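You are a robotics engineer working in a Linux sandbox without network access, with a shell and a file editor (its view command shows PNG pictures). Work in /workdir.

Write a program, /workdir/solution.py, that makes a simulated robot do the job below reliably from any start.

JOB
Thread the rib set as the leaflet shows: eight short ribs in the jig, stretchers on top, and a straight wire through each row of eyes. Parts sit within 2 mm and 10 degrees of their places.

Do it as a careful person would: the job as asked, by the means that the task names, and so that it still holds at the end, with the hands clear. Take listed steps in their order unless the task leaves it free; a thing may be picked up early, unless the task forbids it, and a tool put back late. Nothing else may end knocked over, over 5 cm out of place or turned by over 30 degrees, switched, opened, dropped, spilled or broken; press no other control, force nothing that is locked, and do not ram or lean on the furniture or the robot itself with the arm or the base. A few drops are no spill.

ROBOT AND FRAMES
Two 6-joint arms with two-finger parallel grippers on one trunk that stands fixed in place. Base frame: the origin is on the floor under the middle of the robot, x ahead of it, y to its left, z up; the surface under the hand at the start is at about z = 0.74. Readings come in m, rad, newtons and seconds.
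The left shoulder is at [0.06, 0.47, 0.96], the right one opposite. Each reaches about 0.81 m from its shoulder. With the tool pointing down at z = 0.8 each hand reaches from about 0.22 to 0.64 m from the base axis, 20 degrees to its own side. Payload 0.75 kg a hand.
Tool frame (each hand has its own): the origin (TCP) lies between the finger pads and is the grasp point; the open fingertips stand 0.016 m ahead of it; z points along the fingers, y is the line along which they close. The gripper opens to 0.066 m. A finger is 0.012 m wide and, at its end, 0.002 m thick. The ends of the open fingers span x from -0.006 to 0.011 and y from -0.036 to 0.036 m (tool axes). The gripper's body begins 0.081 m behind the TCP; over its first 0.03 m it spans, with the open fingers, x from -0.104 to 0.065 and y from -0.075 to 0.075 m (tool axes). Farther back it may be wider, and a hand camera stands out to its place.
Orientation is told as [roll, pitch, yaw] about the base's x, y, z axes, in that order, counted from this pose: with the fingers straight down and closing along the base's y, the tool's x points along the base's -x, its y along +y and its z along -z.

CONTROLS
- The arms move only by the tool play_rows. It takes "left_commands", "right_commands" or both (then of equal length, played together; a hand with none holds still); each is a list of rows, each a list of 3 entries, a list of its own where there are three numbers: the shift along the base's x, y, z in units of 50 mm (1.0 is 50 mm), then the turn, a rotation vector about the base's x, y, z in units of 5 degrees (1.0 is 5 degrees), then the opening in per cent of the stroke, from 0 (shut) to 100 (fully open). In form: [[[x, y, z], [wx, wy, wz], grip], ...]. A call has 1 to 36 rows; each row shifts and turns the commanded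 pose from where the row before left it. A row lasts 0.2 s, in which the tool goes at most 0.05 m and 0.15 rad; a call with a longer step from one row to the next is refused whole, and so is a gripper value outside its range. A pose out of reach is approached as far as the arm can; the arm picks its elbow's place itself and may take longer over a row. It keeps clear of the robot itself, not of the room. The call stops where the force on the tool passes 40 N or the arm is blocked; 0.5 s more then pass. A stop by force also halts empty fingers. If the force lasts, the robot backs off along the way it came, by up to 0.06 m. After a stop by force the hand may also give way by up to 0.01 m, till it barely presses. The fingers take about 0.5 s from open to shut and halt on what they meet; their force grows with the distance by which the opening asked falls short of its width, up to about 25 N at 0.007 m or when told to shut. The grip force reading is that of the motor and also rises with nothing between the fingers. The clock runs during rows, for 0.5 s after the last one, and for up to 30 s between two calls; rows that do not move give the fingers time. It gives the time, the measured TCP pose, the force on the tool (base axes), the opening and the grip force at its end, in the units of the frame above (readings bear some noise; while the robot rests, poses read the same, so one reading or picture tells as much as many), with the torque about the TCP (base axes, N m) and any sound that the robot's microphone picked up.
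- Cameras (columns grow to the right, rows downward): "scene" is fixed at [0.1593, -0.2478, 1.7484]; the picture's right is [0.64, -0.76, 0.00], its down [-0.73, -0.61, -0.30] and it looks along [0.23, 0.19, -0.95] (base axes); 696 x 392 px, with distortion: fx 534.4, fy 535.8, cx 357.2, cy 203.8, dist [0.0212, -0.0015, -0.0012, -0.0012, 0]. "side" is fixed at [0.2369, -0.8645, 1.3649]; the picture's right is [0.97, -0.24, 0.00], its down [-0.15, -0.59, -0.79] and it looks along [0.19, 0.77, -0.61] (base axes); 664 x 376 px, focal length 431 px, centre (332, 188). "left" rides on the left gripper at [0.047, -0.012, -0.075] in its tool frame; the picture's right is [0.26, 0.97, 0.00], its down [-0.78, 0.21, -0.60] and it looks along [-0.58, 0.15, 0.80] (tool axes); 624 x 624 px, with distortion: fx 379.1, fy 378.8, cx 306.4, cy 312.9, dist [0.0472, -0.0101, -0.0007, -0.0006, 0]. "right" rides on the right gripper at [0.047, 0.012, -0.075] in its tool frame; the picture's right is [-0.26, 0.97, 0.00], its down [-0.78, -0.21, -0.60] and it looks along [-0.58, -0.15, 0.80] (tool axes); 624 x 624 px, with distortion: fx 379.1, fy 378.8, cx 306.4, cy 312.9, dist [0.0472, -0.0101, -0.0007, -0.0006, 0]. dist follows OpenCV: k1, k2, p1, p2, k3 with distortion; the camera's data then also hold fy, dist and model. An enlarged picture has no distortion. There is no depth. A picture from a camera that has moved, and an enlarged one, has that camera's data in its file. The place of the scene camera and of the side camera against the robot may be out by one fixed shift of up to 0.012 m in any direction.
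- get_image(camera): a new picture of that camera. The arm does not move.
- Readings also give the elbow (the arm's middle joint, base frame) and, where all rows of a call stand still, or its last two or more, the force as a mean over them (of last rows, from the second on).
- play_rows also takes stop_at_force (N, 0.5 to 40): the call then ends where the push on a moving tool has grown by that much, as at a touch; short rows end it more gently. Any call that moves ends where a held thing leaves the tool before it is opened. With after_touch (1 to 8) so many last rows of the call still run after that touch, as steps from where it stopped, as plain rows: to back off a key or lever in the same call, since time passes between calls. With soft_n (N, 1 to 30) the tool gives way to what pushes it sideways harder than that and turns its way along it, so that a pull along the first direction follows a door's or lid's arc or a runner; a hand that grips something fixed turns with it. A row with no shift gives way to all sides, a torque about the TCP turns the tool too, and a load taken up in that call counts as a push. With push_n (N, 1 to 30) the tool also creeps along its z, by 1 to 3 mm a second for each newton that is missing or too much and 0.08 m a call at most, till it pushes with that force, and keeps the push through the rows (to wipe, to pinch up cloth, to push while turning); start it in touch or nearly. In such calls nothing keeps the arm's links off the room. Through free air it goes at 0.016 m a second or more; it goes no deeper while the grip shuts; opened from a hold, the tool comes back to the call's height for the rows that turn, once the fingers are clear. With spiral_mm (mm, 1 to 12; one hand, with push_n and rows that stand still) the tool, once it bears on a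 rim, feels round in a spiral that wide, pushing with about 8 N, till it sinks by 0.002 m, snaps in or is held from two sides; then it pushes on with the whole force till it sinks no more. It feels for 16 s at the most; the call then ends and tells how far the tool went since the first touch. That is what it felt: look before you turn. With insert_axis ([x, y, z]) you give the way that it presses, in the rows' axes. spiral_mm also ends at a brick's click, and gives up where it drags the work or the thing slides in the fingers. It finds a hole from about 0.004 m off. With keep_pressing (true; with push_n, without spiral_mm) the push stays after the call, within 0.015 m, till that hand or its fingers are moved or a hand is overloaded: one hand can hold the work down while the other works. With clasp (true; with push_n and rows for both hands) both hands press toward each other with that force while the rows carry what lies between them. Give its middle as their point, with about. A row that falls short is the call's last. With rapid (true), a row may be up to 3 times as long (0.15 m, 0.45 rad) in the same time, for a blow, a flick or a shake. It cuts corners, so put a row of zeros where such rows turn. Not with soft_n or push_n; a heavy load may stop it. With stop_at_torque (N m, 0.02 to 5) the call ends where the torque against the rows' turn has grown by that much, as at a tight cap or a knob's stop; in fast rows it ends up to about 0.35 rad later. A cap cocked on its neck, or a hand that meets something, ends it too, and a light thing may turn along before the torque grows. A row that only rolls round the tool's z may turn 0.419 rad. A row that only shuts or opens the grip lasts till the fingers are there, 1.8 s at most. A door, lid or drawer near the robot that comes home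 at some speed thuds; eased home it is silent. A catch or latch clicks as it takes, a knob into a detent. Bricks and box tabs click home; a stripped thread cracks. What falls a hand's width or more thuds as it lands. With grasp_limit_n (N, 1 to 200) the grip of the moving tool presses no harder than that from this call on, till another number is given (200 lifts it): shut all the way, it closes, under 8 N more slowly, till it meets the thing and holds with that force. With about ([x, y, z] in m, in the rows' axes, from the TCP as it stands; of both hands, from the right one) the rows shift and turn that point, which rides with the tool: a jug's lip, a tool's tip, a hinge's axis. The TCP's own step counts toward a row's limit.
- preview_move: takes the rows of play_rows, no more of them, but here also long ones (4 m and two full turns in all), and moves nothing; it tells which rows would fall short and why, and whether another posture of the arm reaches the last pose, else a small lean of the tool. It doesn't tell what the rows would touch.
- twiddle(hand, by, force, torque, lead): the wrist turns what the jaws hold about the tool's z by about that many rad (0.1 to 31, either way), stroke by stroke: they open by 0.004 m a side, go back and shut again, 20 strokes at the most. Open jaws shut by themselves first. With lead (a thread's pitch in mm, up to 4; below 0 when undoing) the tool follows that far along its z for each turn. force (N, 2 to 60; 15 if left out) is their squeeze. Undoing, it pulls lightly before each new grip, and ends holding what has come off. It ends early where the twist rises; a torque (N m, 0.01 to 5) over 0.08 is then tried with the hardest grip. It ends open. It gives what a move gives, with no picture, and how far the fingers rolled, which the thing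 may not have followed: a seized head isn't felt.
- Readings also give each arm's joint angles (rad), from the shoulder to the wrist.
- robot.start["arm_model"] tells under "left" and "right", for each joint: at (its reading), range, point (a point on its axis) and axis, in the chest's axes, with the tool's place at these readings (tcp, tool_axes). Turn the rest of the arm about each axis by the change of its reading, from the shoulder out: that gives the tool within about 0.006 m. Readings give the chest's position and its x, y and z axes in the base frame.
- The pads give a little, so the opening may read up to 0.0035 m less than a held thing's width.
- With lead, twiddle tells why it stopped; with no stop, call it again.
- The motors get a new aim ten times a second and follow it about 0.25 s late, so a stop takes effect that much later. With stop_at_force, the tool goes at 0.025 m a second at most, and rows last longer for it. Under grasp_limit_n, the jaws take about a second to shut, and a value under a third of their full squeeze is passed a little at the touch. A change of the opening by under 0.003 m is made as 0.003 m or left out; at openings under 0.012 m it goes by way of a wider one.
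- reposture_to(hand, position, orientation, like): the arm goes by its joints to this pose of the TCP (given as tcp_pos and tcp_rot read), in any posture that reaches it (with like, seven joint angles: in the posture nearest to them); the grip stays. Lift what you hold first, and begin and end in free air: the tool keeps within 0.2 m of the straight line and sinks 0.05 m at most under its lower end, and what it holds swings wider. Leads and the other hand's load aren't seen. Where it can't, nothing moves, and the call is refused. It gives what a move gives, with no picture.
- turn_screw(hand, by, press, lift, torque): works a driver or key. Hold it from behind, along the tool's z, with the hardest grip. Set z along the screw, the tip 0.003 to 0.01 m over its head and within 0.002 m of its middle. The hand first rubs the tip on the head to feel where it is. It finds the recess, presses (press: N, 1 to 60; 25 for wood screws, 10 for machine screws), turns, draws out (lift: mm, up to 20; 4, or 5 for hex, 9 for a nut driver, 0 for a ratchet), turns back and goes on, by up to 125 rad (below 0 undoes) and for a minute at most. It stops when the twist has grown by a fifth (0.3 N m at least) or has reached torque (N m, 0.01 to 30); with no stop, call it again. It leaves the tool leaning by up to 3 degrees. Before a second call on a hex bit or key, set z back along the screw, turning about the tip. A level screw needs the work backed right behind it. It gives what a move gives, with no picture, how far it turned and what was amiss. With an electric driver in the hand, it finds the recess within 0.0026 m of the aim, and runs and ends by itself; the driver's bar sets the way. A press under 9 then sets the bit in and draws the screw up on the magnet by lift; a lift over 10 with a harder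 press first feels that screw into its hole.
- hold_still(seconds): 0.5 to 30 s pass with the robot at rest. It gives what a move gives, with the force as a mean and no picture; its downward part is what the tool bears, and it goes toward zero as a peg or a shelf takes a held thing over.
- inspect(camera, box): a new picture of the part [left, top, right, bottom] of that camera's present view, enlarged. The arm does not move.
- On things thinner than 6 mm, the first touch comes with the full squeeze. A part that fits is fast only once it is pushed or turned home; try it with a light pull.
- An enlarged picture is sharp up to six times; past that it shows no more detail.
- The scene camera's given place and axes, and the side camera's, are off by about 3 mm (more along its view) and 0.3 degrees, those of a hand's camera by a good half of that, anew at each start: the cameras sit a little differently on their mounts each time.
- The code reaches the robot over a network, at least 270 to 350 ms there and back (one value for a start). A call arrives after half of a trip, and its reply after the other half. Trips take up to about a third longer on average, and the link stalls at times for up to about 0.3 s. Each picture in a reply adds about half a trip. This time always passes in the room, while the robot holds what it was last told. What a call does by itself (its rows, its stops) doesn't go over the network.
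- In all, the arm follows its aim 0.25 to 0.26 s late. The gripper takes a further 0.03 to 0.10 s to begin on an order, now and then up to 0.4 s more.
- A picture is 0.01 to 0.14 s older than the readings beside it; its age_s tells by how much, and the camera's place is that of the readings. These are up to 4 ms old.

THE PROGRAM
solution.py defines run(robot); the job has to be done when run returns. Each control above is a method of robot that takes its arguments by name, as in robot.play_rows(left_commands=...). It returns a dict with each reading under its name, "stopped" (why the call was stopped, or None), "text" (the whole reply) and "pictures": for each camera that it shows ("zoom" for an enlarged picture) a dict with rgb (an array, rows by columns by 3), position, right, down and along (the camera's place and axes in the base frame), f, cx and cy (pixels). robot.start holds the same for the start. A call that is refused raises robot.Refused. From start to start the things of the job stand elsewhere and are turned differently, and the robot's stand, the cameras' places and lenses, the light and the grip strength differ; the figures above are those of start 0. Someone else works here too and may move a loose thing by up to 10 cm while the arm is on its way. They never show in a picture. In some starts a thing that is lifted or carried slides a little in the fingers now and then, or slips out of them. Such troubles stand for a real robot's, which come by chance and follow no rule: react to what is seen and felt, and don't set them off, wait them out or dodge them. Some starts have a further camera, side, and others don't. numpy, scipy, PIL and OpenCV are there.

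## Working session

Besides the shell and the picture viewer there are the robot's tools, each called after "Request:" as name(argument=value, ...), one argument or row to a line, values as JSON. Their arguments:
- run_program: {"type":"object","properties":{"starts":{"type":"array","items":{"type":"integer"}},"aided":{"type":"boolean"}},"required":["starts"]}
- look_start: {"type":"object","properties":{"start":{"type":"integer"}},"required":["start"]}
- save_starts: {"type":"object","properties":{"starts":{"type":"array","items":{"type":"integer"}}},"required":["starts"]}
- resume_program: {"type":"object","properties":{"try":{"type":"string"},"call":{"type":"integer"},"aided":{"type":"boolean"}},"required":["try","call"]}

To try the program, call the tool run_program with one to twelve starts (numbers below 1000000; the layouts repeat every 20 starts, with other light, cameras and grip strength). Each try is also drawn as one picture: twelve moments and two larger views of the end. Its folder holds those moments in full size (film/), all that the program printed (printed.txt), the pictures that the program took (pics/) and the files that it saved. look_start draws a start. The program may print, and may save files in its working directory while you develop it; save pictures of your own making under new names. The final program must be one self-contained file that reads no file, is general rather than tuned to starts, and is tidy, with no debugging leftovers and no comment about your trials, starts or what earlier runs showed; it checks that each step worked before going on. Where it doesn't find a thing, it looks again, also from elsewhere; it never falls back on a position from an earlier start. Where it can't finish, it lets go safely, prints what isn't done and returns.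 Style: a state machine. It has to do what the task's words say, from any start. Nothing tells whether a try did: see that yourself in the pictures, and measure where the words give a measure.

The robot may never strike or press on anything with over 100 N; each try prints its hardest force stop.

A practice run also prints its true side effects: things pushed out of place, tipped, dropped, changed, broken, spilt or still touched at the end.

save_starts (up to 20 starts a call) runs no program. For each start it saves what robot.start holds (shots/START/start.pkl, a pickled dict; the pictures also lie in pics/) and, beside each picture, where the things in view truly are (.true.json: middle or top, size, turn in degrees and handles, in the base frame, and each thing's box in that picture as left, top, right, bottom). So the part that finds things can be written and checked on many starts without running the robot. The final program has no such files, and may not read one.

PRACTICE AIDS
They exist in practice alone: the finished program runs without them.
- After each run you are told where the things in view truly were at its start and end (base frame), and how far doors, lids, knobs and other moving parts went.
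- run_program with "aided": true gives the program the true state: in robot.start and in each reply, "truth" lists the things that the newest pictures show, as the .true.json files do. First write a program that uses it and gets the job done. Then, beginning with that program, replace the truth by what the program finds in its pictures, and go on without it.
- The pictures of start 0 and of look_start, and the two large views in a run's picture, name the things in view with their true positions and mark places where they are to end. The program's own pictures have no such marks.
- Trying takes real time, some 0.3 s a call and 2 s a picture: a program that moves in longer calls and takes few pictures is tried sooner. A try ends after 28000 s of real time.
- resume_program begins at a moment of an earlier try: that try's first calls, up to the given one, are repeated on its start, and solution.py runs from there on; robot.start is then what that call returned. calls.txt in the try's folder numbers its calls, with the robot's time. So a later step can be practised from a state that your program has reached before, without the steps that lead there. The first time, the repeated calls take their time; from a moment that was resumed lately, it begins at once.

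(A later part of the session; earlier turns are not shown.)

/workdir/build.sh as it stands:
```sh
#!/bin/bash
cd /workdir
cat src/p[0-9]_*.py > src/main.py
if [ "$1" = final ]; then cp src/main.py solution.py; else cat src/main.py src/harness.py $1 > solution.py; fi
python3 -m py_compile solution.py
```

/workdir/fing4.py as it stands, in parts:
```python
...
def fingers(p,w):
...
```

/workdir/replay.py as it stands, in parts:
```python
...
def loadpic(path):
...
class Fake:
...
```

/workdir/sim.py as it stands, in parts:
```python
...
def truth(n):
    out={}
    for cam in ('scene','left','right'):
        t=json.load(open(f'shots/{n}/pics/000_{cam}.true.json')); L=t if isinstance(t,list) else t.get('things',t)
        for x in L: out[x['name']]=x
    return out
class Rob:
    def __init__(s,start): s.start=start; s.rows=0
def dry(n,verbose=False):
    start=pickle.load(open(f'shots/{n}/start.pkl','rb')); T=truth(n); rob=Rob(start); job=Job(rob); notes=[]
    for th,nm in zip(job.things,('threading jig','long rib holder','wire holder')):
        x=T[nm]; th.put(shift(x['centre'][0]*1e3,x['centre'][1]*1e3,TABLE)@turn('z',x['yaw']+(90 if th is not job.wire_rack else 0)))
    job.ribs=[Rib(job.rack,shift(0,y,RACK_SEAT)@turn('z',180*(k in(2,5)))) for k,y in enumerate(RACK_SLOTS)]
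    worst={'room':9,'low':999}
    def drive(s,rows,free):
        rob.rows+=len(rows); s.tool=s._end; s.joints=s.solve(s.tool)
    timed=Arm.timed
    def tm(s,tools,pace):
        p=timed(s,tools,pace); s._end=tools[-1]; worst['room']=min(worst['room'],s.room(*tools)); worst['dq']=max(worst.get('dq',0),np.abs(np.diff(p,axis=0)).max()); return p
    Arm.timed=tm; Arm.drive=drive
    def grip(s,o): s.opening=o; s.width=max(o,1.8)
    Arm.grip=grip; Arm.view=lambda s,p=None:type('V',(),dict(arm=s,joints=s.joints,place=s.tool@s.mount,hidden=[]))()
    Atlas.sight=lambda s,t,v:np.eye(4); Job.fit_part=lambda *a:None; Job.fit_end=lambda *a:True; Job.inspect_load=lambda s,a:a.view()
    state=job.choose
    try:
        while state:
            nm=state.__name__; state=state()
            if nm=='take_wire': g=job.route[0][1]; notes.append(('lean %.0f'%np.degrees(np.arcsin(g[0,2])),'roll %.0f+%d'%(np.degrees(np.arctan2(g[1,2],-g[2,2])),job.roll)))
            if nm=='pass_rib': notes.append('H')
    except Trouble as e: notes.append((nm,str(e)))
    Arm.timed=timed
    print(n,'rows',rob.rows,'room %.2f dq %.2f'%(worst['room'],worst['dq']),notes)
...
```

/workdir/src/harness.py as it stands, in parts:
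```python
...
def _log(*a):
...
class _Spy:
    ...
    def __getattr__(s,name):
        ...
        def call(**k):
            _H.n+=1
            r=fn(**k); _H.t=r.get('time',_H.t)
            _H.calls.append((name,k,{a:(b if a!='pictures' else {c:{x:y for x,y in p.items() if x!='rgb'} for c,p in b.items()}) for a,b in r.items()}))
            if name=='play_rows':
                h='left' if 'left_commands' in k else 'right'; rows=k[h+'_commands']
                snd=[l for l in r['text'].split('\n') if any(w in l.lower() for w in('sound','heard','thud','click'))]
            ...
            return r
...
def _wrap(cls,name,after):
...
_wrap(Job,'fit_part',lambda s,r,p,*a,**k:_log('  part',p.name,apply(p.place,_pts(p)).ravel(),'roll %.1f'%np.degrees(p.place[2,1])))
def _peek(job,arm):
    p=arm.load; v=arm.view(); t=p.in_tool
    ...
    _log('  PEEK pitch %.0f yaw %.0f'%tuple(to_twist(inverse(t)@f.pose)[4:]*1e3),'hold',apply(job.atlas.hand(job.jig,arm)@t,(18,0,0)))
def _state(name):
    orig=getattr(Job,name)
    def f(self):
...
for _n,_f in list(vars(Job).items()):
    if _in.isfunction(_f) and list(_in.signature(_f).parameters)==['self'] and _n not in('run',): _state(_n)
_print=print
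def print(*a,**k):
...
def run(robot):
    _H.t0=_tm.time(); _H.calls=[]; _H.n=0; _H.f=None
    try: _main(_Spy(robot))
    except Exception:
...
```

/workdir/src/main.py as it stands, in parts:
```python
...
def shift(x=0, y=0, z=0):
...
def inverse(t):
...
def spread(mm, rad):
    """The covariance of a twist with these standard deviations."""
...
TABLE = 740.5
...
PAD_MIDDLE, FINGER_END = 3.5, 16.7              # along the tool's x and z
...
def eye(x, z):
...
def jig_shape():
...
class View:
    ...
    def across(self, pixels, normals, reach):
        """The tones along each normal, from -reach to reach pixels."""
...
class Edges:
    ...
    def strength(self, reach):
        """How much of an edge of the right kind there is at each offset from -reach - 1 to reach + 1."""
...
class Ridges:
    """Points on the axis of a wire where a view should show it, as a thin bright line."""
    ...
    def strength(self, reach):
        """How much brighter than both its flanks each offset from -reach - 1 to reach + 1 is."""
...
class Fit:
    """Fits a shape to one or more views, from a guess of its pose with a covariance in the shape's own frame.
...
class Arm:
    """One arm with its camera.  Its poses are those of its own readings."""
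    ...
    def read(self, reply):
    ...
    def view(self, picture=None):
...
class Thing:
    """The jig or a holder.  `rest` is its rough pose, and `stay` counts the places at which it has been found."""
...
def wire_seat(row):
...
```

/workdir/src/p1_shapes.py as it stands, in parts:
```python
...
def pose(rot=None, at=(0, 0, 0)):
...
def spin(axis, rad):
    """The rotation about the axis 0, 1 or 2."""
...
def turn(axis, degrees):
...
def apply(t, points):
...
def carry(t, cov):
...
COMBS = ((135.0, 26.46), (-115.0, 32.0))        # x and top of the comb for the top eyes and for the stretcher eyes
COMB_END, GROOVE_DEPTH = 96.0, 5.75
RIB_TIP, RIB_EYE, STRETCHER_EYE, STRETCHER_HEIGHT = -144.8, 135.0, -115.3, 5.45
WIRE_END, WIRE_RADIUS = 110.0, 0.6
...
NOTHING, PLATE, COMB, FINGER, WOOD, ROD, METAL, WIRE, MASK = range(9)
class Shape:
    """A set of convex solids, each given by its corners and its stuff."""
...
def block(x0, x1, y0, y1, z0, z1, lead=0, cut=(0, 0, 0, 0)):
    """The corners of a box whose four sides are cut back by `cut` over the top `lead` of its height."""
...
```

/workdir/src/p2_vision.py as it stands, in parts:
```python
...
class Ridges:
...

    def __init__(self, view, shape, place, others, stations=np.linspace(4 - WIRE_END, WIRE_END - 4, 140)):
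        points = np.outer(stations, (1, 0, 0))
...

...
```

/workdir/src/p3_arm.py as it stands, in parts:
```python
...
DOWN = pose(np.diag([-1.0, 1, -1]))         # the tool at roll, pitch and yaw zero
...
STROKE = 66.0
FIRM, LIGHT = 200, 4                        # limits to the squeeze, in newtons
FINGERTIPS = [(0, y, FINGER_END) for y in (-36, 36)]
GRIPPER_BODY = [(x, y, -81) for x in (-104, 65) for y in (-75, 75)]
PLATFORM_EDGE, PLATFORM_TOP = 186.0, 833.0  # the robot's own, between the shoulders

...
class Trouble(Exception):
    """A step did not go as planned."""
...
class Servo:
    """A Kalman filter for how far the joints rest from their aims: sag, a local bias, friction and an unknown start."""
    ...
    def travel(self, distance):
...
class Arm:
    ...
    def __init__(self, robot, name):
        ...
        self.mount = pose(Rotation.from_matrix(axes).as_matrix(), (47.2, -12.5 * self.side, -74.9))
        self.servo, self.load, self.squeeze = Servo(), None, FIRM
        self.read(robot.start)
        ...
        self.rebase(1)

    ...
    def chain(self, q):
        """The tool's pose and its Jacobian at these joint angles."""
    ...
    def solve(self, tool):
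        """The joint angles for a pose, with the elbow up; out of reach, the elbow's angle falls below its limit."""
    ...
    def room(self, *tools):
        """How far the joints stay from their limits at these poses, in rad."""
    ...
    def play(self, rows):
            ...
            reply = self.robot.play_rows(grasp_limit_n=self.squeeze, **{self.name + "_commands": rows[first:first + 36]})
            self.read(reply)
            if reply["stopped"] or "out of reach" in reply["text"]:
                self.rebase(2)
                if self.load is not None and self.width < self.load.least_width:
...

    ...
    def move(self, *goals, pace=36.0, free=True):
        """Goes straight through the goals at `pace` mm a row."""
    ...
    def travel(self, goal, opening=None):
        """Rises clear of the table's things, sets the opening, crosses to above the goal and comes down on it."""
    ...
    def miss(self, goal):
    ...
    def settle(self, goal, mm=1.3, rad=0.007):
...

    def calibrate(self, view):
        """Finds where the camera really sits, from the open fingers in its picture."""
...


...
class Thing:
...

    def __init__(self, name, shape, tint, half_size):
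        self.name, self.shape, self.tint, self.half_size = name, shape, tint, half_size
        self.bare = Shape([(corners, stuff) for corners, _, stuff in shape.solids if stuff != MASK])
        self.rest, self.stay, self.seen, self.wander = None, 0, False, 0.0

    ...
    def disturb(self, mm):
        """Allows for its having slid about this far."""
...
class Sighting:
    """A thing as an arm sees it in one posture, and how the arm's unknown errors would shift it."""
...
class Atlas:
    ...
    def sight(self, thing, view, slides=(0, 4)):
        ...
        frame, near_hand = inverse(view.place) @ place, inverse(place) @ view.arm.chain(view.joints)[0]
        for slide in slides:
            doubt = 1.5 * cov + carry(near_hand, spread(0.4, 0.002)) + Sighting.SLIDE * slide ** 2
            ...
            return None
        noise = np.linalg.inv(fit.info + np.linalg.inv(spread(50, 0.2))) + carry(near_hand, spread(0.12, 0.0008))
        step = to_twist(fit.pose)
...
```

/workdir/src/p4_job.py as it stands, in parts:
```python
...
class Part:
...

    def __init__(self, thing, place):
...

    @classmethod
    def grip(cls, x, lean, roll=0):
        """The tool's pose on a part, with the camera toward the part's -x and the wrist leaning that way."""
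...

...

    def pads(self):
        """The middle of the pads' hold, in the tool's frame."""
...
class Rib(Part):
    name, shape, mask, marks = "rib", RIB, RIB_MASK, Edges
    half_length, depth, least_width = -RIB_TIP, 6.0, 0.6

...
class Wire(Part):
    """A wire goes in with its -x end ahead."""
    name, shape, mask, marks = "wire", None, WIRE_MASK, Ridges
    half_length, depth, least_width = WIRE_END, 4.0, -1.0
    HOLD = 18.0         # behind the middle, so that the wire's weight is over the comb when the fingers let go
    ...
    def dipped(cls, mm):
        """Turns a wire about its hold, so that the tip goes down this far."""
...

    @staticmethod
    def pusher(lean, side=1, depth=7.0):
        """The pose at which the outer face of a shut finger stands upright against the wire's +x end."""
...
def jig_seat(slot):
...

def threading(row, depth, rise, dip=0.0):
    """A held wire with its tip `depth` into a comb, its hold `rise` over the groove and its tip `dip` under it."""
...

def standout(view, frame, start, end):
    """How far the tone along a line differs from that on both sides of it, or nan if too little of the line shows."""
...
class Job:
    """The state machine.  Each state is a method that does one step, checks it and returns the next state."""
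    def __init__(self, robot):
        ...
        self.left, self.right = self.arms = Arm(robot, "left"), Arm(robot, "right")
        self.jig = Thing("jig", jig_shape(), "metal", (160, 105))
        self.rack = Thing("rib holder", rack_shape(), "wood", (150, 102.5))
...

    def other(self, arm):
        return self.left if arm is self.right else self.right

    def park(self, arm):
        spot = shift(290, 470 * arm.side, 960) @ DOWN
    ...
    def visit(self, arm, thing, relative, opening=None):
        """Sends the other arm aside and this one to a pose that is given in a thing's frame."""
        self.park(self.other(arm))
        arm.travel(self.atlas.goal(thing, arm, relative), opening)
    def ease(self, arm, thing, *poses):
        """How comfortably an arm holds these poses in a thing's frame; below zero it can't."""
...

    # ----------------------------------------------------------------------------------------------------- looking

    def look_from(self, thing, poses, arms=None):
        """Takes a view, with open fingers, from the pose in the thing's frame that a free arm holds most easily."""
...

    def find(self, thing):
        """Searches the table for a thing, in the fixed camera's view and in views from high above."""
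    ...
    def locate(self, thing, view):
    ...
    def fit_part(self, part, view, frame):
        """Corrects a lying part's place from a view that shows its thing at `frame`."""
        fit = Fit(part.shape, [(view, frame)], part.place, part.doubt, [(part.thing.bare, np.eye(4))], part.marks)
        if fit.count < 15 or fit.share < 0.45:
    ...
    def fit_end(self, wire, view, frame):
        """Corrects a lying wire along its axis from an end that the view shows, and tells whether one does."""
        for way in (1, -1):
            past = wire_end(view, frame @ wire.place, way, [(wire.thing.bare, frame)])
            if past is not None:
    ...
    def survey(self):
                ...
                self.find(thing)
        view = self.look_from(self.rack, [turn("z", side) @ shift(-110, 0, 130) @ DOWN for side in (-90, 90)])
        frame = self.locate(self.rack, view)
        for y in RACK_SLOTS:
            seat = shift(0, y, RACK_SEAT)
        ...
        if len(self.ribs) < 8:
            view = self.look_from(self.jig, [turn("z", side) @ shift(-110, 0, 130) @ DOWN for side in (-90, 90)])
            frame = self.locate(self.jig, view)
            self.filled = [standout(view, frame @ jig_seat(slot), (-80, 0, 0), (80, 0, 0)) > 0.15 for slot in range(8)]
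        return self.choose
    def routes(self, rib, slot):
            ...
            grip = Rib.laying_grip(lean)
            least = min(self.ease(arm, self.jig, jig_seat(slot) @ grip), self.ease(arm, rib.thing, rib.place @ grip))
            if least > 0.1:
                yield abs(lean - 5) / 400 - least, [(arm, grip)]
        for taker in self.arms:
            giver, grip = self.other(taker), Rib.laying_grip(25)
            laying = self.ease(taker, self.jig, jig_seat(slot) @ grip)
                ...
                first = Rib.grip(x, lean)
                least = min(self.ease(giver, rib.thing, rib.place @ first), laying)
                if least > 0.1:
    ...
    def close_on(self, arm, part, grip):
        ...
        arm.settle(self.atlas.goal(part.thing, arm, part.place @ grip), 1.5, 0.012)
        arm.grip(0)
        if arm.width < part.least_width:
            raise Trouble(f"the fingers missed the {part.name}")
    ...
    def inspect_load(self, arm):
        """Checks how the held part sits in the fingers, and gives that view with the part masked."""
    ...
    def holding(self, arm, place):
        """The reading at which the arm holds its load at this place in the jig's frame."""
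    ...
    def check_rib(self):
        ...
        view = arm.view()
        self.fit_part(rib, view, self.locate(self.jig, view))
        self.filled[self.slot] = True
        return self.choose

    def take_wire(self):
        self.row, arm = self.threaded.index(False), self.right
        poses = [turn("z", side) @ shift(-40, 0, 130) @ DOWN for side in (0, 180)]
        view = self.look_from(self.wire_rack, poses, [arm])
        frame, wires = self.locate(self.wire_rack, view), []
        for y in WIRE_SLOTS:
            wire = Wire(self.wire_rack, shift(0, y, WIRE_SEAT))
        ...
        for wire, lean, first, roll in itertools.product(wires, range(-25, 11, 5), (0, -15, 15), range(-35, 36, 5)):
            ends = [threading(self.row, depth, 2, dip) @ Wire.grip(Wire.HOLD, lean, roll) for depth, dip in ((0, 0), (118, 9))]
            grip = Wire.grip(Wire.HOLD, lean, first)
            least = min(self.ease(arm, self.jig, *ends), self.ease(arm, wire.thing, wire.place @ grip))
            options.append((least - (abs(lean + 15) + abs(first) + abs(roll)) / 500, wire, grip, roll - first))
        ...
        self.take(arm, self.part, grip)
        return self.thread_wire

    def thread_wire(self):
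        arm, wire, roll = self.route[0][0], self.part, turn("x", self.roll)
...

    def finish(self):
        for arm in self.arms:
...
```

```bash
cd /workdir; cat > tmp/a.py <<'E'
from dv import *
import replay
F=replay.Fake('009_start2')
class R: start=F.start
arm=Arm(R,'left'); jig=Thing("jig", jig_shape(), "metal", (160, 105)); rest=shift(510,37,TABLE)
for n,(fn,k,r) in enumerate(F.calls,1):
    if fn=='play_rows': arm.read(r)
    if n in(32,64,67,79,93,125,128,140):
        pic=loadpic(F.picof[n]); v=arm.view(pic); row=1 if n<90 else 0
        frame=inverse(v.place)@rest
        f=Fit(jig.shape,[(v,frame)],np.eye(4),spread(8,.03)); frame=frame@f.pose
        rd=Ridges(v,None,frame@wire_seat(row),[(jig.bare,frame)],np.arange(120,-121,-2.))
        st=rd.strength(1).max(1)
        tones=v.across(rd.pixels,rd.normals,3); pk=tones[:,2:5].max(1)
        print(n,'share %.2f'%f.share,len(rd))
        g=lambda a:np.array([np.median(a[(abs(rd.points[:,0]-c)<8)]) for c in (104,88,66,44,22,0,-22,-44,-66,-88,-104)])
        print('   ridge',g(st)); print('   light',g(pk.mean(1))); print('   b-r  ',g(pk[:,2]-pk[:,0]))
E
python3 - < tmp/a.py; ls runs/009_start2/pics | head -20
```

```text
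32 share 0.09 121
   ridge [-0.01 -0.01 -0.02 -0.02  0.03 -0.02  0.    0.   -0.   -0.    0.  ]
   light [5.53 5.5  5.42 5.32 5.5  5.26 4.62 4.61 4.62 4.61 4.63]
   b-r   [-0.43 -0.45 -0.46 -0.46 -0.26 -0.44 -0.19 -0.18 -0.17 -0.16 -0.16]
64 share 0.83 25
   ridge [ nan  nan  nan  nan  nan 0.45 0.46 0.47  nan  nan  nan]
   light [ nan  nan  nan  nan  nan 5.54 5.48 5.45  nan  nan  nan]
   b-r   [  nan   nan   nan   nan   nan -0.06 -0.15 -0.15   nan   nan   nan]
67 share 0.89 121
   ridge [ 0.12  0.45  0.56  0.52  0.44  0.47  0.37  0.36  0.32  0.36 -0.02]
   light [4.71 5.13 5.38 5.49 5.53 5.51 5.4  5.35 5.28 5.23 5.03]
   b-r   [-0.07 -0.08 -0.06 -0.05 -0.05 -0.05 -0.12 -0.13 -0.13 -0.13 -0.04]
79 share 0.86 17
   ridge [ nan  nan  nan  nan  nan  nan  nan  nan  nan 0.89 0.41]
   light [ nan  nan  nan  nan  nan  nan  nan  nan  nan 5.74 5.74]
   b-r   [  nan   nan   nan   nan   nan   nan   nan   nan   nan -0.03 -0.02]
93 share 0.06 121
   ridge [ 0.   -0.   -0.01  0.11 -0.01 -0.   -0.02 -0.03 -0.01 -0.01 -0.01]
   light [5.5  5.45 5.38 5.54 5.26 4.57 4.34 4.37 4.43 4.42 4.39]
   b-r   [-0.43 -0.44 -0.44 -0.18 -0.42 -0.18 -0.08 -0.08 -0.08 -0.08 -0.08]
125 share 0.78 23
   ridge [ nan  nan  nan  nan  nan 0.5  0.49 0.42  nan  nan  nan]
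   light [ nan  nan  nan  nan  nan 5.75 5.41 5.35  nan  nan  nan]
   b-r   [  nan   nan   nan   nan   nan -0.   -0.15 -0.15   nan   nan   nan]
128 share 0.88 120
   ridge [ 0.25  0.63  0.61  0.37  0.27  0.26  0.27  0.28  0.24  0.24 -0.  ]
   light [5.1  5.51 5.62 5.62 5.64 5.6  5.3  5.24 5.16 5.11 5.09]
   b-r   [-0.09 -0.09 -0.04 -0.04 -0.04 -0.06 -0.13 -0.13 -0.13 -0.12 -0.05]
140 share 0.70 19
   ridge [ nan  nan  nan  nan  nan  nan  nan  nan  nan 0.74 0.23]
   light [ nan  nan  nan  nan  nan  nan  nan  nan  nan 5.6  5.61]
   b-r   [ nan  nan  nan  nan  nan  nan  nan  nan  nan -0.1 -0.1]
256_left.json
256_left.png
257_right.json
257_right.png
259_scene.json
259_scene.png
261_right.json
261_right.png
263_scene.json
263_scene.png
265_left.json
265_left.png
267_scene.json
267_scene.png
269_right.json
269_right.png
272_left.json
272_left.png
274_left.json
274_left.png
numpy/_core/fromnumeric.py:3860: RuntimeWarning: Mean of empty slice.
  return _methods._mean(a, axis=axis, dtype=dtype,
numpy/_core/_methods.py:144: RuntimeWarning: invalid value encountered in divide
  ret = ret.dtype.type(ret / rcount)
```

```bash
cd /workdir; python3 - <<'E'
s=open('src/p3_arm.py').read()
s=s.replace("FIRM, LIGHT = 200, 4                        # limits to the squeeze, in newtons\n","")
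s=s.replace("self.servo, self.load, self.squeeze = Servo(), None, FIRM","self.servo, self.load, self.mate, self.squeeze = Servo(), None, None, Rib.squeeze")
s=s.replace("""            self.read(reply)
            if reply["stopped"]""","""            self.read(reply)
            self.mate.read(reply)
            if reply["stopped"]""")
a=s.index("        for slide in slides:"); b=s.index("        noise = np.linalg.inv(fit.info")
s=s[:a]+'''        fits = []
        for slide in slides:
            doubt = 1.5 * cov + carry(near_hand, spread(0.4, 0.002)) + Sighting.SLIDE * slide ** 2
            fits.append(Fit(thing.shape, [(view, frame)], np.eye(4), doubt))
            if fits[-1].share > 0.65 and fits[-1].weakest > 0.45:
                break
        fit = max(fits, key=lambda fit: fit.share)
        moved = np.linalg.norm((fit.pose @ near_hand - near_hand)[:3, 3])
        if fit.count < 40 or fit.share < 0.55 or (fit.weakest < 0.3 and (moved > 4 or not thing.seen)):
            return None
'''+s[b:]
open('src/p3_arm.py','w').write(s)

s=open('src/p2_vision.py').read()
s=s.replace("stations=np.linspace(4 - WIRE_END, WIRE_END - 4, 140)","stations=np.arange(3 - WIRE_END, WIRE_END - 2)")
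open('src/p2_vision.py','w').write(s)

s=open('src/p1_shapes.py').read()
s=s.rstrip('\n')+'''
COMB_MASK = Shape([(block(x - 11, x + 11, -COMB_END, COMB_END, 5.4, top), MASK) for x, top in COMBS])
'''
open('src/p1_shapes.py','w').write(s)

s=open('src/p4_job.py').read()
s=s.replace("half_length, depth, least_width = -RIB_TIP, 6.0, 0.6","half_length, depth, least_width, squeeze = -RIB_TIP, 6.0, 0.6, 200")
s=s.replace("half_length, depth, least_width = WIRE_END, 4.0, -1.0","half_length, depth, least_width, squeeze = WIRE_END, 4.0, -1.0, 3")
a=s.index("    @classmethod\n    def dipped("); b=s.index("    @staticmethod\n    def pusher(")
s=s[:a]+s[b:]
a=s.index('def threading('); b=s.index('def standout(')
s=s[:a]+'''def feeding(row, hold, roll, depth, rise, press, dip=0.0):
    """The pose of a wire that is held at `hold`, with its tip `depth` into a comb and the hold `rise` over the groove.

    The tip is aimed `press` under the groove's floor, and `dip` more between the pads, where the wire can pivot.
    """
    length = WIRE_END + hold
    return (wire_seat(row) @ shift(length + COMB_END - depth, 0, rise) @ pose(spin(1, -(rise + press) / length))
            @ turn("x", roll) @ pose(spin(1, -dip / length)) @ shift(-hold))


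def watching(row, arm, y, tilt):
    """Tool poses from which an arm's camera looks down on a comb's line at y, `tilt` degrees from straight above."""
    x, top = COMBS[row]
    return [shift(x, y, top) @ turn("y", tilt) @ shift(0, back * arm.side, 150) @ turn("y", -outward)
            @ turn("x", -(32 + back / 4) * arm.side) @ turn("z", 90 * arm.side) @ DOWN @ shift(*-arm.mount[:3, 3])
            for back in (0, 30, 60) for outward in (0, 10, 20)]


'''+s[b:]
s=s.replace('''        self.jig = Thing("jig"''','''        self.left.mate, self.right.mate = self.right, self.left
        self.jig = Thing("jig"''')
s=s.replace('''    def other(self, arm):
        return self.left if arm is self.right else self.right

''','').replace("self.other(arm)","arm.mate").replace("self.other(taker)","taker.mate")
s=s.replace('''        arm.grip(0)
        if arm.width''','''        arm.squeeze = part.squeeze
        arm.grip(0)
        if arm.width''')
s=s.replace('''        self.fit_part(rib, view, self.locate(self.jig, view))
        self.filled''','''        self.fit_part(rib, view, self.locate(self.jig, view))
        eyes = apply(inverse(jig_seat(self.slot)) @ rib.place, [(STRETCHER_EYE, 0, 0), (RIB_EYE, 0, 0)])
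        if np.any(np.abs(eyes - [(STRETCHER_EYE, 0, 0), (RIB_EYE, 0, 0)]) > (2.2, 1.8, 2.4)):
            print("the rib is not seated")
        self.filled''')
a=s.index("            ends = [threading("); b=s.index("            grip = Wire.grip(Wire.HOLD, lean, first)")
s=s[:a]+'''            ends = [feeding(self.row, Wire.HOLD, roll, depth, 3, 1, dip) @ Wire.grip(Wire.HOLD, lean)
                    for depth, dip in ((0, 0), (118, 8))]
'''+s[b:]
s=s.replace("        return self.thread_wire\n","        return self.feed_wire\n")
a=s.index("    def thread_wire("); b=s.index("    def finish(")
s=s[:a]+'''    def feed_wire(self):
        """Lowers the tip into the groove and slides it along the floor till the wire's middle is over the comb."""
        arm, wire = self.right, self.part
        hold = (inverse(wire.in_tool) @ wire.pads())[0, 3]
        place = functools.partial(feeding, self.row, hold, self.roll)
        last = WIRE_END + hold - 11
        self.visit(arm, self.jig, place(last - 5, 24, -24) @ inverse(wire.in_tool))
        self.locate(self.jig, self.inspect_load(arm))
        arm.move(self.holding(arm, place(9, 24, -24)), self.holding(arm, place(9, 11, -9)), pace=20)
        self.inspect_load(arm)
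        arm.settle(self.holding(arm, place(9, 11, -9)))
        for depth in (9, 16, 30, 52, 74, 96, last):
            goal = self.holding(arm, place(depth, 3, 1, 1 + depth / 18))
            arm.move(goal, pace=4)
            if arm.miss(goal)[0] > 5:
                raise Trouble("the wire catches")
        self.jig.disturb(0.5)
        wire.thing, wire.place = self.jig, place(last, 0, 0)
        arm.load = None
        arm.grip(14)
        arm.move(shift(z=15) @ arm.tool, pace=10)
        return self.check_wire

    def overhang(self):
        """How far the wire lies to the right of its place."""
        return (inverse(wire_seat(self.row)) @ self.part.place)[0, 3]

    def watch_wire(self, arm):
        """Fits the wire's end on an arm's side of the comb in two views, and tells whether it lies in the groove."""
        wire, sights = self.part, []
        y = arm.side * (72 + 0.6 * max(-arm.side * self.overhang(), 0))
        for tilts in ((-28,), (12, 4, -4)):
            poses = [relative for tilt in tilts for relative in watching(self.row, arm, y, tilt)]
            relative = max(poses, key=lambda relative: min(self.ease(arm, self.jig, relative), 0.15))
            arm.travel(self.atlas.goal(self.jig, arm, relative), STROKE)
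            view = arm.view()
            sights.append((view, self.locate(self.jig, view)))
        doubt = carry(shift(-arm.side * COMB_END - self.overhang()), spread((1, 1, 2), (0.01, 0.03, 0.01)))
        fit = Fit(None, sights, wire.place, doubt, [(COMB_MASK, np.eye(4))], Ridges)
        wire.place = fit.pose
        if fit.count < 10 or fit.share < 0.45 or not any(self.fit_end(wire, *sight) for sight in sights[::-1]):
            raise Trouble("the wire is not where it was")
        stations = -arm.side * np.array([COMB_END + arm.side * self.overhang(), WIRE_END])
        return np.abs(apply(inverse(wire_seat(self.row)) @ wire.place, np.outer(stations, (1, 0, 0)))[:, 1:]).max() < 2.1

    def check_wire(self):
        arm = self.right if self.overhang() > 5 else self.left
        self.park(arm.mate)
        if not self.watch_wire(arm):
            raise Trouble("the wire has left its groove")
        self.threaded[self.row] = abs(self.overhang()) < 1.3
        return self.choose if self.threaded[self.row] else self.push_wire

    def push_wire(self):
        """Pushes the wire to its place with the back of a finger, while the other hand watches it come out."""
        wire, seat = self.part, wire_seat(self.row)
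        arm = self.right if self.overhang() > 0 else self.left
        way, out = -arm.side, abs(self.overhang())
        line_up = seat @ turn("z", 90 - 90 * way)
        pusher = max((Wire.pusher(lean, side) for lean in (0, -10, 10, -20, 20, -30, 30) for side in (1, -1)),
                     key=lambda pusher: self.ease(arm, self.jig, line_up @ pusher, line_up @ shift(out + 12) @ pusher))

        def behind(mm, rise):
            return self.atlas.goal(self.jig, arm, line_up @ shift(mm, 0, rise) @ pusher)

        self.visit(arm, self.jig, line_up @ shift(out + 12, 0, 20) @ pusher, 0)
        arm.move(behind(out + 12, -1), behind(out + 4, -1), pace=8)
        stops = np.linspace(out, 4, int(out // 30) + 2)[1:] if out > 5 else [out]
        for at in stops:
            arm.move(behind(at, 1 - 2 * at / max(out, 5)), pace=6)
            if arm.miss(behind(at, 0))[0] > 6:
                raise Trouble("the wire catches")
        wire.place = seat @ shift(way * at)
        if not self.watch_wire(arm.mate):
            raise Trouble("the wire has left its groove")
        for _ in range(5):
            if way * self.overhang() < 0.8:
                break
            at -= way * self.overhang() - 0.2
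            arm.move(behind(at, 1), pace=2)
            view = arm.mate.view()
            if not self.fit_end(wire, view, self.locate(self.jig, view)):
                raise Trouble("the wire's end is not to be seen")
        arm.move(behind(at + 10, 3), pace=8)
        return self.check_wire

'''+s[b:]
s=s.replace("[(wire.thing.bare, frame)])","[(wire.thing.cover, frame)])").replace("[(part.thing.bare, np.eye(4))]","[(part.thing.bare, np.eye(4))]")
open('src/p4_job.py','w').write(s)
s=open('src/p3_arm.py').read()
s=s.replace("""    def __init__(self, name, shape, tint, half_size):""","""    def __init__(self, name, shape, tint, half_size, cover=None):""")
s=s.replace("""        self.rest, self.stay, self.seen, self.wander = None""","""        self.cover = cover or self.bare
        self.rest, self.stay, self.seen, self.wander = None""")
open('src/p3_arm.py','w').write(s)
s=open('src/p4_job.py').read()
s=s.replace('"metal", (160, 105))','"metal", (160, 105), COMB_MASK)')
open('src/p4_job.py','w').write(s)

s=open('src/harness.py').read()
a=s.index('def _peek'); b=s.index('def _state')
s=s[:a]+'''_wrap(Job,'watch_wire',lambda s,r,arm:_log('  WATCH',arm.name[0],r,apply(inverse(wire_seat(s.row))@s.part.place,[(-110,0,0),(110,0,0)]).ravel()))
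_wrap(Job,'fit_end',lambda s,r,w,*a:_log('  END',r,apply(w.place,(0,0,0))))
_T={}
def _truth(r):
    for k,x in enumerate(r.get('truth') or []):
        c=np.array(x.get('centre',x.get('top',[0,0,0])))*1e3; L=_T.setdefault(x['name'],[])
        if not any(np.abs(c-o).max()<1.5 for o in L):
            L.append(c); _log('    TRUTH',x['name'],c,x.get('yaw'),np.round(np.array(x.get('size',[0]))*1e3))
'''+s[b:]
s=s.replace("            if name=='play_rows':\n","            _truth(r)\n            if name=='play_rows':\n")
s=s.replace("_H.f=None\n    try","_H.f=None; _T.clear(); _truth(robot.start)\n    try")
s=s.replace("not in('run',)","not in('run','overhang')")
open('src/harness.py','w').write(s)
E
./build.sh; python3 - <<'E'
s=open('/workdir/sim.py').read()
s=s.replace("    state=job.choose\n","""    def ww(s,arm):
        y = arm.side * (72 + 0.6 * max(-arm.side * s.overhang(), 0)); out=[]
        for tilts in ((-28,), (12, 4, -4)):
            poses = [relative for tilt in tilts for relative in watching(s.row, arm, y, tilt)]
            k = max(range(len(poses)), key=lambda k: min(s.ease(arm, s.jig, poses[k]), 0.15))
            arm.travel(s.atlas.goal(s.jig, arm, poses[k]), STROKE); out.append('%d:%.2f'%(k,s.ease(arm,s.jig,poses[k])))
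        notes.append(arm.name[0]+' '+' '.join(out))
        if s.overhang()<5: s.part.place=wire_seat(s.row)
        return True
    Job.watch_wire=ww
    state=job.choose
""")
open('/workdir/sim.py','w').write(s)
E
python3 sim.py 0 6 4 11 1 10 3 5 2 8
```

```text
0 rows 1860 room 0.06 dq 0.29 ['H', 'H', 'H', ('lean -15', 'roll 0+0'), 'r 0:0.19 0:0.40', 'l 0:0.21 15:0.19', 'l 0:0.21 15:0.19', ('lean -15', 'roll 0+-10'), 'r 3:0.06 0:0.40', 'l 1:0.18 0:0.40', 'l 1:0.18 0:0.40']
6 rows 1919 room 0.06 dq 0.27 ['H', 'H', 'H', 'H', 'H', ('lean -20', 'roll 0+0'), 'r 0:0.24 0:0.22', 'l 0:0.26 26:0.06', 'l 0:0.26 26:0.06', ('lean -15', 'roll 0+-5'), 'r 0:0.18 0:0.40', 'l 2:0.24 0:0.40', 'l 2:0.24 0:0.40']
4 rows 1851 room 0.10 dq 0.22 ['H', 'H', 'H', ('lean -15', 'roll 0+0'), 'r 2:0.17 0:0.40', 'l 0:0.10 5:0.19', 'l 0:0.10 5:0.19', ('lean -15', 'roll 0+-10'), 'r 2:0.21 0:0.40', 'l 1:0.18 0:0.40', 'l 1:0.18 0:0.40']Traceback (most recent call last):
  File "/workdir/sim.py", line 47, in <module>
    for n in map(int,sys.argv[1:]): dry(n)
                                    ~~~^^^
  File "/workdir/sim.py", line 15, in dry
    x=T[nm]; th.put(shift(x['centre'][0]*1e3,x['centre'][1]*1e3,TABLE)@turn('z',x['yaw']+(90 if th is not job.wire_rack else 0)))
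      ~^^^^
KeyError: 'wire holder'
```

```bash
cd /workdir; python3 - <<'E'
s=open('src/p4_job.py').read()
s=s.replace('''    """Tool poses from which an arm's camera looks down on a comb's line at y, `tilt` degrees from straight above."""
    x, top = COMBS[row]
    return [shift(x, y, top) @ turn("y", tilt) @''','''    """Tool poses whose camera looks down on a comb's line at y, from `tilt` degrees outside the jig's middle."""
    x, top = COMBS[row]
    return [shift(x, y, top) @ turn("y", tilt * np.sign(x)) @''')
open('src/p4_job.py','w').write(s)
s=open('sim.py').read()
s=s.replace("for cam in ('scene','left','right'):\n","for cam in ('scene','left','right','side'):\n        if not os.path.exists(f'shots/{n}/pics/000_{cam}.true.json'): continue\n")
s=s.replace("        x=T[nm];","        x=T.get(nm) or dict(centre=np.array(T['threading jig']['centre'])+[0,-.3,0],yaw=-90);")
open('sim.py','w').write(s)
E
./build.sh; python3 sim.py 0 6 4 11 1 10 3 5 2 8
```

```text
0 rows 1635 room 0.17 dq 0.22 ['H', 'H', 'H', ('lean -15', 'roll 0+0'), 'r 0:0.19 0:0.40', 'l 0:0.21 15:0.19', 'l 0:0.21 15:0.19', ('lean -15', 'roll 0+-10'), 'r 0:0.40 3:0.23', 'l 0:0.40 9:0.25', 'l 0:0.40 9:0.25']
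6 rows 1701 room 0.06 dq 0.19 ['H', 'H', 'H', 'H', 'H', ('lean -20', 'roll 0+0'), 'r 0:0.24 0:0.22', 'l 0:0.26 26:0.06', 'l 0:0.26 26:0.06', ('lean -15', 'roll 0+-5'), 'r 0:0.40 0:0.20', 'l 0:0.40 0:0.18', 'l 0:0.40 0:0.18']
4 rows 1548 room 0.08 dq 0.24 ['H', 'H', 'H', ('lean -15', 'roll 0+0'), 'r 2:0.17 0:0.40', 'l 0:0.10 5:0.19', 'l 0:0.10 5:0.19', ('lean -15', 'roll 0+-10'), 'r 0:0.40 3:0.25', 'l 0:0.40 6:0.15', 'l 0:0.40 6:0.15']
11 rows 1587 room 0.16 dq 0.21 ['H', 'H', 'H', 'H', ('lean -15', 'roll 0+10'), 'r 0:0.19 1:0.24', 'l 0:0.24 22:0.16', 'l 0:0.24 22:0.16', ('lean -15', 'roll 0+-5'), 'r 0:0.40 3:0.29', 'l 0:0.40 6:0.19', 'l 0:0.40 6:0.19']
1 rows 1343 room 0.12 dq 0.25 ['H', ('lean -20', 'roll 0+0'), 'r 3:0.12 0:0.40', 'l 3:0.12 2:0.27', 'l 3:0.12 2:0.27', ('lean -15', 'roll 0+-10'), 'r 0:0.40 3:0.16', 'l 0:0.40 6:0.24', 'l 0:0.40 6:0.24']
10 rows 1312 room 0.12 dq 0.23 ['H', ('lean -10', 'roll 0+20'), 'r 0:0.15 2:0.19', 'l 0:0.17 14:0.28', 'l 0:0.17 14:0.28', ('lean -15', 'roll 0+-5'), 'r 0:0.40 3:0.21', 'l 0:0.40 6:0.26', 'l 0:0.40 6:0.26']
3 rows 1335 room 0.14 dq 0.26 [('lean -20', 'roll 0+10'), 'r 3:0.12 0:0.17', 'l 3:0.12 0:0.26', 'l 3:0.12 0:0.26', ('lean -15', 'roll 0+-10'), 'r 0:0.40 6:0.30', 'l 0:0.40 6:0.31', 'l 0:0.40 6:0.31']
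5 rows 1245 room 0.15 dq 0.19 [('lean -15', 'roll 0+25'), 'r 0:0.15 7:0.17', 'l 0:0.15 5:0.20', 'l 0:0.15 5:0.20', ('lean -15', 'roll 0+-5'), 'r 0:0.40 6:0.31', 'l 0:0.40 3:0.16', 'l 0:0.40 3:0.16']
2 rows 1238 room -0.08 dq 0.22 [('lean -15', 'roll 0+35'), 'r 0:0.27 23:0.22', 'l 0:0.27 20:0.16', 'l 0:0.27 20:0.16', ('lean -15', 'roll 0+0'), 'r 0:0.40 3:0.20', 'l 0:0.40 3:0.22', 'l 0:0.40 3:0.22']
8 rows 1220 room -0.00 dq 0.26 [('lean -20', 'roll 0+15'), 'r 3:0.01 1:0.27', 'l 0:0.27 23:-0.00', 'l 0:0.27 23:-0.00', ('lean -15', 'roll 0+-10'), 'r 0:0.40 15:0.18', 'l 0:0.40 0:0.30', 'l 0:0.40 0:0.30']
```

```bash
cd /workdir; python3 - <<'E'
s=open('src/p4_job.py').read()
a=s.index("def watching("); b=s.index("def standout(")
s=s[:a]+s[b:]
a=s.index("    def look_from("); b=s.index("    def find(")
s=s[:a]+'''    def vantage(self, arms, thing, spots, targets):
        """An arm and an easy pose that put its camera at one of the spots, the earlier the better, to see the targets."""
        options = []
        for arm, (rank, spot), attitude in itertools.product(arms, enumerate(spots), ATTITUDES):
            relative = shift(*spot) @ attitude @ shift(*-arm.mount[:3, 3])
            ease = self.ease(arm, thing, relative)
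            if ease > 0.03:
                way = np.abs(arm.solve(thing.rest @ relative) - arm.joints).max()
                options.append((min(ease, 0.25) - 0.01 * rank - 0.03 * way, arm, relative))
        if not options:
            raise Trouble(f"no hand can look at that part of the {thing.name}")
        return max(options, key=lambda option: option[0] + 2 * option[1].sees(option[2], targets).mean())[1:]

    def look_from(self, thing, spots, targets, arms=None):
        """Takes a view with a free hand, its fingers open.  Spots and targets are given in the thing's frame."""
        arm, relative = self.vantage(arms or [arm for arm in self.arms if arm.load is None], thing, spots, targets)
        if arms is None:
            self.park(arm.mate)
        arm.travel(self.atlas.goal(thing, arm, relative), STROKE)
        return arm.view()

    def overview(self, thing, arms=None):
        """A view of all that lies in a thing, and the thing's pose to the camera."""
        targets = list(itertools.product((-80, -40, 40, 80), np.linspace(-0.85, 0.85, 5) * thing.half_size[1], [20]))
        view = self.look_from(thing, [(0, y, 210) for y in (60, -60, 130, -130)], targets, arms)
        return view, self.locate(thing, view)

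'''+s[b:]
s=s.replace('''        view = self.look_from(self.rack, [turn("z", side) @ shift(-110, 0, 130) @ DOWN for side in (-90, 90)])
        frame = self.locate(self.rack, view)
''','''        view, frame = self.overview(self.rack)
''')
s=s.replace('''            view = self.look_from(self.jig, [turn("z", side) @ shift(-110, 0, 130) @ DOWN for side in (-90, 90)])
            frame = self.locate(self.jig, view)
''','''            view, frame = self.overview(self.jig)
''')
s=s.replace('''        poses = [turn("z", side) @ shift(-40, 0, 130) @ DOWN for side in (0, 180)]
        view = self.look_from(self.wire_rack, poses, [arm])
        frame, wires = self.locate(self.wire_rack, view), []
''','''        self.park(arm.mate)
        (view, frame), wires = self.overview(self.wire_rack, [arm]), []
''')
a=s.index("        y = arm.side * (72 + 0.6"); b=s.index("        doubt = carry(shift(-arm.side * COMB_END")
s=s[:a]+'''        (x, top), end = COMBS[self.row], WIRE_END + max(-arm.side * self.overhang(), 0)
        targets = [(x, arm.side * y, top - 5) for y in np.linspace(30, end + 20, 8)]
        for tilts in ((-28,), (12, 4, -4)):
            spots = [(x + np.sign(x) * 150 * np.tan(np.radians(tilt)), arm.side * (end / 2 + back), top + 150)
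                     for tilt in tilts for back in (25, 70)]
            view = self.look_from(self.jig, spots, targets, [arm])
            sights.append((view, self.locate(self.jig, view)))
'''+s[b:]
open('src/p4_job.py','w').write(s)

s=open('src/p3_arm.py').read()
s=s.replace('''PLATFORM_EDGE, PLATFORM_TOP''','''ATTITUDES = [turn("z", yaw) @ turn("x", roll) @ turn("y", lean) @ DOWN
             for yaw in range(0, 360, 30) for roll in (-20, 0, 20) for lean in (0, 15, 30, 45)]
PLATFORM_EDGE, PLATFORM_TOP''',1)
s=s.replace('''    def calibrate(self, view):''','''    def sees(self, tool, points):
        """Which of the points lie well within the camera's view, and between or above the open fingers."""
        points = apply(inverse(tool @ self.mount), points)
        rays = points @ self.mount[:3, :3].T
        aside = self.mount[1, 3] + rays[:, 1] / np.maximum(rays[:, 2], 1e-3) * (FINGER_END - self.mount[2, 3])
        free = (np.abs(aside) < 29) | (rays[:, 0] > -0.3 * rays[:, 2])
        return free & (np.abs(points[:, :2]).max(1) < 0.74 * points[:, 2])

    def calibrate(self, view):''')
open('src/p3_arm.py','w').write(s)

s=open('sim.py').read()
a=s.index("    def ww("); b=s.index("    state=job.choose\n")
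s=s[:a]+'''    def van(s,arms,thing,spots,targets):
        t=time.time(); arm,rel=VAN(s,arms,thing,spots,targets); c=(rel@arm.mount)[:3,3]
        k=int(np.argmin([np.linalg.norm(c-p) for p in spots]))
        notes.append('%s%s%d:%.2f/%.2f'%(arm.name[0],thing.name[0],k,s.ease(arm,thing,rel),arm.sees(rel,targets).mean())); return arm,rel
    Job.vantage=van
    def ww(s,arm):
        try: WW(s,arm)
        except AttributeError: pass
        if s.overhang()<5: s.part.place=wire_seat(s.row)
        return True
    Job.watch_wire=ww
    job.overview(job.rack); job.overview(job.jig)
'''+s[b:]
s=s.replace("class Rob:","VAN=Job.vantage; WW=Job.watch_wire\nclass Rob:")
s=s.replace("worst['room']=min(worst['room'],s.room(*tools));","rm=s.room(*tools); worst['room']=min(worst['room'],rm); rm<0 and notes.append(('ROOM',np.round(min(map(s.solve,tools),key=lambda q:s.room(s.chain(q)[0])),2)));")
open('sim.py','w').write(s)
E
./build.sh; time python3 sim.py 0 6 4 11 1 10 3 5 2 8
```

```text
0 rows 1679 room 0.17 dq 0.21 ['rr3:0.33/0.75', 'rj3:0.40/0.80', 'H', 'H', 'H', 'rw0:0.40/1.00', ('lean -15', 'roll 0+0'), 'rj0:0.40/1.00', 'rj0:0.40/1.00', 'lj0:0.29/1.00', 'lj3:0.29/1.00', 'lj0:0.37/1.00', 'lj3:0.29/1.00', 'rw0:0.40/1.00', ('lean -15', 'roll 0+-10'), 'rj0:0.40/1.00', 'rj1:0.40/1.00', 'lj1:0.40/1.00', 'lj0:0.40/1.00', 'lj0:0.39/1.00', 'lj0:0.40/1.00']
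6 rows 1822 room 0.06 dq 0.21 ['lr2:0.40/0.75', 'lj2:0.30/0.80', 'H', 'H', 'H', 'H', 'H', 'rw1:0.40/1.00', ('lean -20', 'roll 0+0'), 'rj0:0.40/1.00', 'rj0:0.38/1.00', 'lj0:0.30/1.00', 'lj5:0.29/1.00', 'lj0:0.30/1.00', 'lj5:0.29/1.00', 'rw0:0.40/1.00', ('lean -15', 'roll 0+-5'), 'rj0:0.40/1.00', 'rj1:0.31/1.00', 'lj0:0.39/1.00', 'lj0:0.40/1.00', 'lj0:0.40/1.00', 'lj0:0.40/1.00']
4 rows 1660 room 0.20 dq 0.21 ['lr3:0.20/0.75', 'rj3:0.40/0.80', 'H', 'H', 'H', 'rw1:0.24/1.00', ('lean -15', 'roll 0+0'), 'rj0:0.40/1.00', 'rj0:0.40/1.00', 'lj0:0.36/1.00', 'lj1:0.27/1.00', 'lj0:0.40/1.00', 'lj0:0.35/1.00', 'rw0:0.40/1.00', ('lean -15', 'roll 0+-10'), 'rj0:0.40/1.00', 'rj1:0.40/1.00', 'lj1:0.40/1.00', 'lj0:0.40/1.00', 'lj0:0.39/1.00', 'lj0:0.40/1.00']
11 rows 1714 room 0.21 dq 0.21 ['lr2:0.40/0.75', 'lj2:0.40/0.80', 'H', 'H', 'H', 'H', 'rw1:0.40/1.00', ('lean -15', 'roll 0+10'), 'rj1:0.40/1.00', 'rj1:0.40/1.00', 'lj0:0.26/1.00', 'lj3:0.39/1.00', 'lj0:0.40/1.00', 'lj3:0.39/1.00', 'rw0:0.35/1.00', ('lean -15', 'roll 0+-5'), 'rj0:0.40/1.00', 'rj1:0.40/1.00', 'lj0:0.39/1.00', 'lj0:0.40/1.00', 'lj0:0.36/1.00', 'lj0:0.40/1.00']
1 rows 1412 room 0.30 dq 0.22 ['lr3:0.40/0.75', 'rj3:0.40/0.80', 'H', 'rw1:0.40/1.00', ('lean -20', 'roll 0+0'), 'rj1:0.40/1.00', 'rj1:0.40/1.00', 'lj0:0.40/1.00', 'lj0:0.30/1.00', 'lj0:0.40/1.00', 'lj0:0.30/1.00', 'rw1:0.40/1.00', ('lean -15', 'roll 0+-10'), 'rj0:0.40/1.00', 'rj1:0.40/1.00', 'lj0:0.40/1.00', 'lj0:0.33/1.00', 'lj0:0.40/1.00', 'lj0:0.33/1.00']
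10 rows 1493 room 0.12 dq 0.19 ['lr2:0.40/0.75', 'lj2:0.40/0.80', 'H', 'rw3:0.40/1.00', ('lean -10', 'roll 0+20'), 'rj1:0.40/1.00', 'rj1:0.30/1.00', 'lj0:0.40/1.00', 'lj0:0.26/1.00', 'lj0:0.34/1.00', 'lj0:0.26/1.00', 'rw3:0.40/1.00', ('lean -15', 'roll 0+-5'), 'rj0:0.40/1.00', 'rj1:0.40/1.00', 'lj0:0.39/1.00', 'lj0:0.40/1.00', 'lj0:0.40/1.00', 'lj0:0.40/1.00']
3 rows 1384 room 0.14 dq 0.18 ['lr3:0.40/0.75', 'rj3:0.40/0.80', 'rw2:0.26/1.00', ('lean -20', 'roll 0+10'), 'rj1:0.28/1.00', 'rj1:0.40/1.00', 'lj0:0.40/1.00', 'lj0:0.40/1.00', 'lj0:0.40/1.00', 'lj0:0.40/1.00', 'rw2:0.26/1.00', ('lean -15', 'roll 0+-10'), 'rj0:0.40/1.00', 'rj1:0.40/1.00', 'lj0:0.40/1.00', 'lj0:0.40/1.00', 'lj0:0.40/1.00', 'lj0:0.40/1.00']
5 rows 1320 room 0.28 dq 0.18 ['lr3:0.38/0.75', 'rj3:0.40/0.80', 'rw1:0.40/1.00', ('lean -15', 'roll 0+25'), 'rj0:0.40/0.88', 'rj1:0.40/1.00', 'lj0:0.40/1.00', 'lj0:0.40/1.00', 'lj0:0.31/1.00', 'lj0:0.40/1.00', 'rw1:0.40/1.00', ('lean -15', 'roll 0+-5'), 'rj0:0.40/1.00', 'rj1:0.40/1.00', 'lj0:0.40/1.00', 'lj0:0.40/1.00', 'lj0:0.40/1.00', 'lj0:0.40/1.00']
2 rows 1286 room -0.08 dq 0.19 ['lr2:0.26/0.75', 'lj2:0.40/0.80', ('ROOM', array([-0.36,  1.16,  0.42, -0.06,  1.72,  2.78])), ('ROOM', array([-0.36,  1.16,  0.42, -0.06,  1.72,  2.78])), ('ROOM', array([-0.36,  1.16,  0.42, -0.06,  1.72,  2.78])), 'rw1:0.40/1.00', ('lean -15', 'roll 0+35'), 'rj0:0.26/0.88', 'rj4:0.29/1.00', 'lj0:0.39/1.00', 'lj3:0.40/1.00', 'lj0:0.40/1.00', 'lj3:0.40/1.00', 'rw1:0.40/1.00', ('lean -15', 'roll 0+0'), 'rj0:0.40/1.00', 'rj1:0.40/1.00', 'lj0:0.39/1.00', 'lj0:0.40/1.00', 'lj0:0.39/1.00', 'lj0:0.40/1.00']
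8 rows 1307 room 0.26 dq 0.18 ['lr3:0.40/0.75', 'rj3:0.40/0.80', 'rw1:0.40/1.00', ('lean -20', 'roll 0+15'), 'rj0:0.40/0.88', 'rj0:0.26/1.00', 'lj0:0.40/1.00', 'lj5:0.40/1.00', 'lj0:0.40/1.00', 'lj5:0.40/1.00', 'rw1:0.40/1.00', ('lean -15', 'roll 0+-10'), 'rj0:0.40/1.00', 'rj1:0.40/1.00', 'lj0:0.39/1.00', 'lj0:0.40/1.00', 'lj0:0.39/1.00', 'lj0:0.40/1.00']
real	0m46.420s
user	0m45.636s
sys	0m0.180s
```

```bash
cd /workdir; python3 - <<'E'
s=open('src/p4_job.py').read()
s=s.replace("[(0, y, 210) for y in (60, -60, 130, -130)]","[(0, y, 250) for y in (60, -60, 130, -130)]")
s=s.replace('''            least = min(self.ease(arm, self.jig, jig_seat(slot) @ grip), self.ease(arm, rib.thing, rib.place @ grip))
''','''            least = min(self.ease(arm, self.jig, jig_seat(slot) @ grip), self.ease_of_taking(arm, rib, grip))
''')
s=s.replace("least = min(self.ease(giver, rib.thing, rib.place @ first), laying)","least = min(self.ease_of_taking(giver, rib, first), laying)")
s=s.replace("self.ease(arm, wire.thing, wire.place @ grip))","self.ease_of_taking(arm, wire, grip))")
s=s.replace('''    # ----------------------------------------------------------------------------------------------------- looking
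''','''    def ease_of_taking(self, arm, part, grip):
        above = self.ease(arm, part.thing, part.place @ grip @ shift(z=-55))
        return min(self.ease(arm, part.thing, part.place @ grip), above + 0.1)

    # ----------------------------------------------------------------------------------------------------- looking
''')
open('src/p4_job.py','w').write(s)
E
./build.sh; python3 sim.py 2 | cut -c1-300
```

```text
2 rows 1330 room 0.05 dq 0.18 ['lr2:0.40/0.85', 'lj2:0.40/0.80', 'rw1:0.40/1.00', ('lean -15', 'roll 0+35'), 'rj0:0.26/0.88', 'rj4:0.29/1.00', 'lj0:0.39/1.00', 'lj3:0.40/1.00', 'lj0:0.40/1.00', 'lj3:0.40/1.00', 'rw1:0.40/1.00', ('lean -15', 'roll 0+0'), 'rj0:0.40/1.00', 'rj1:0.40/1.00', 'lj0:0.39/1.
```

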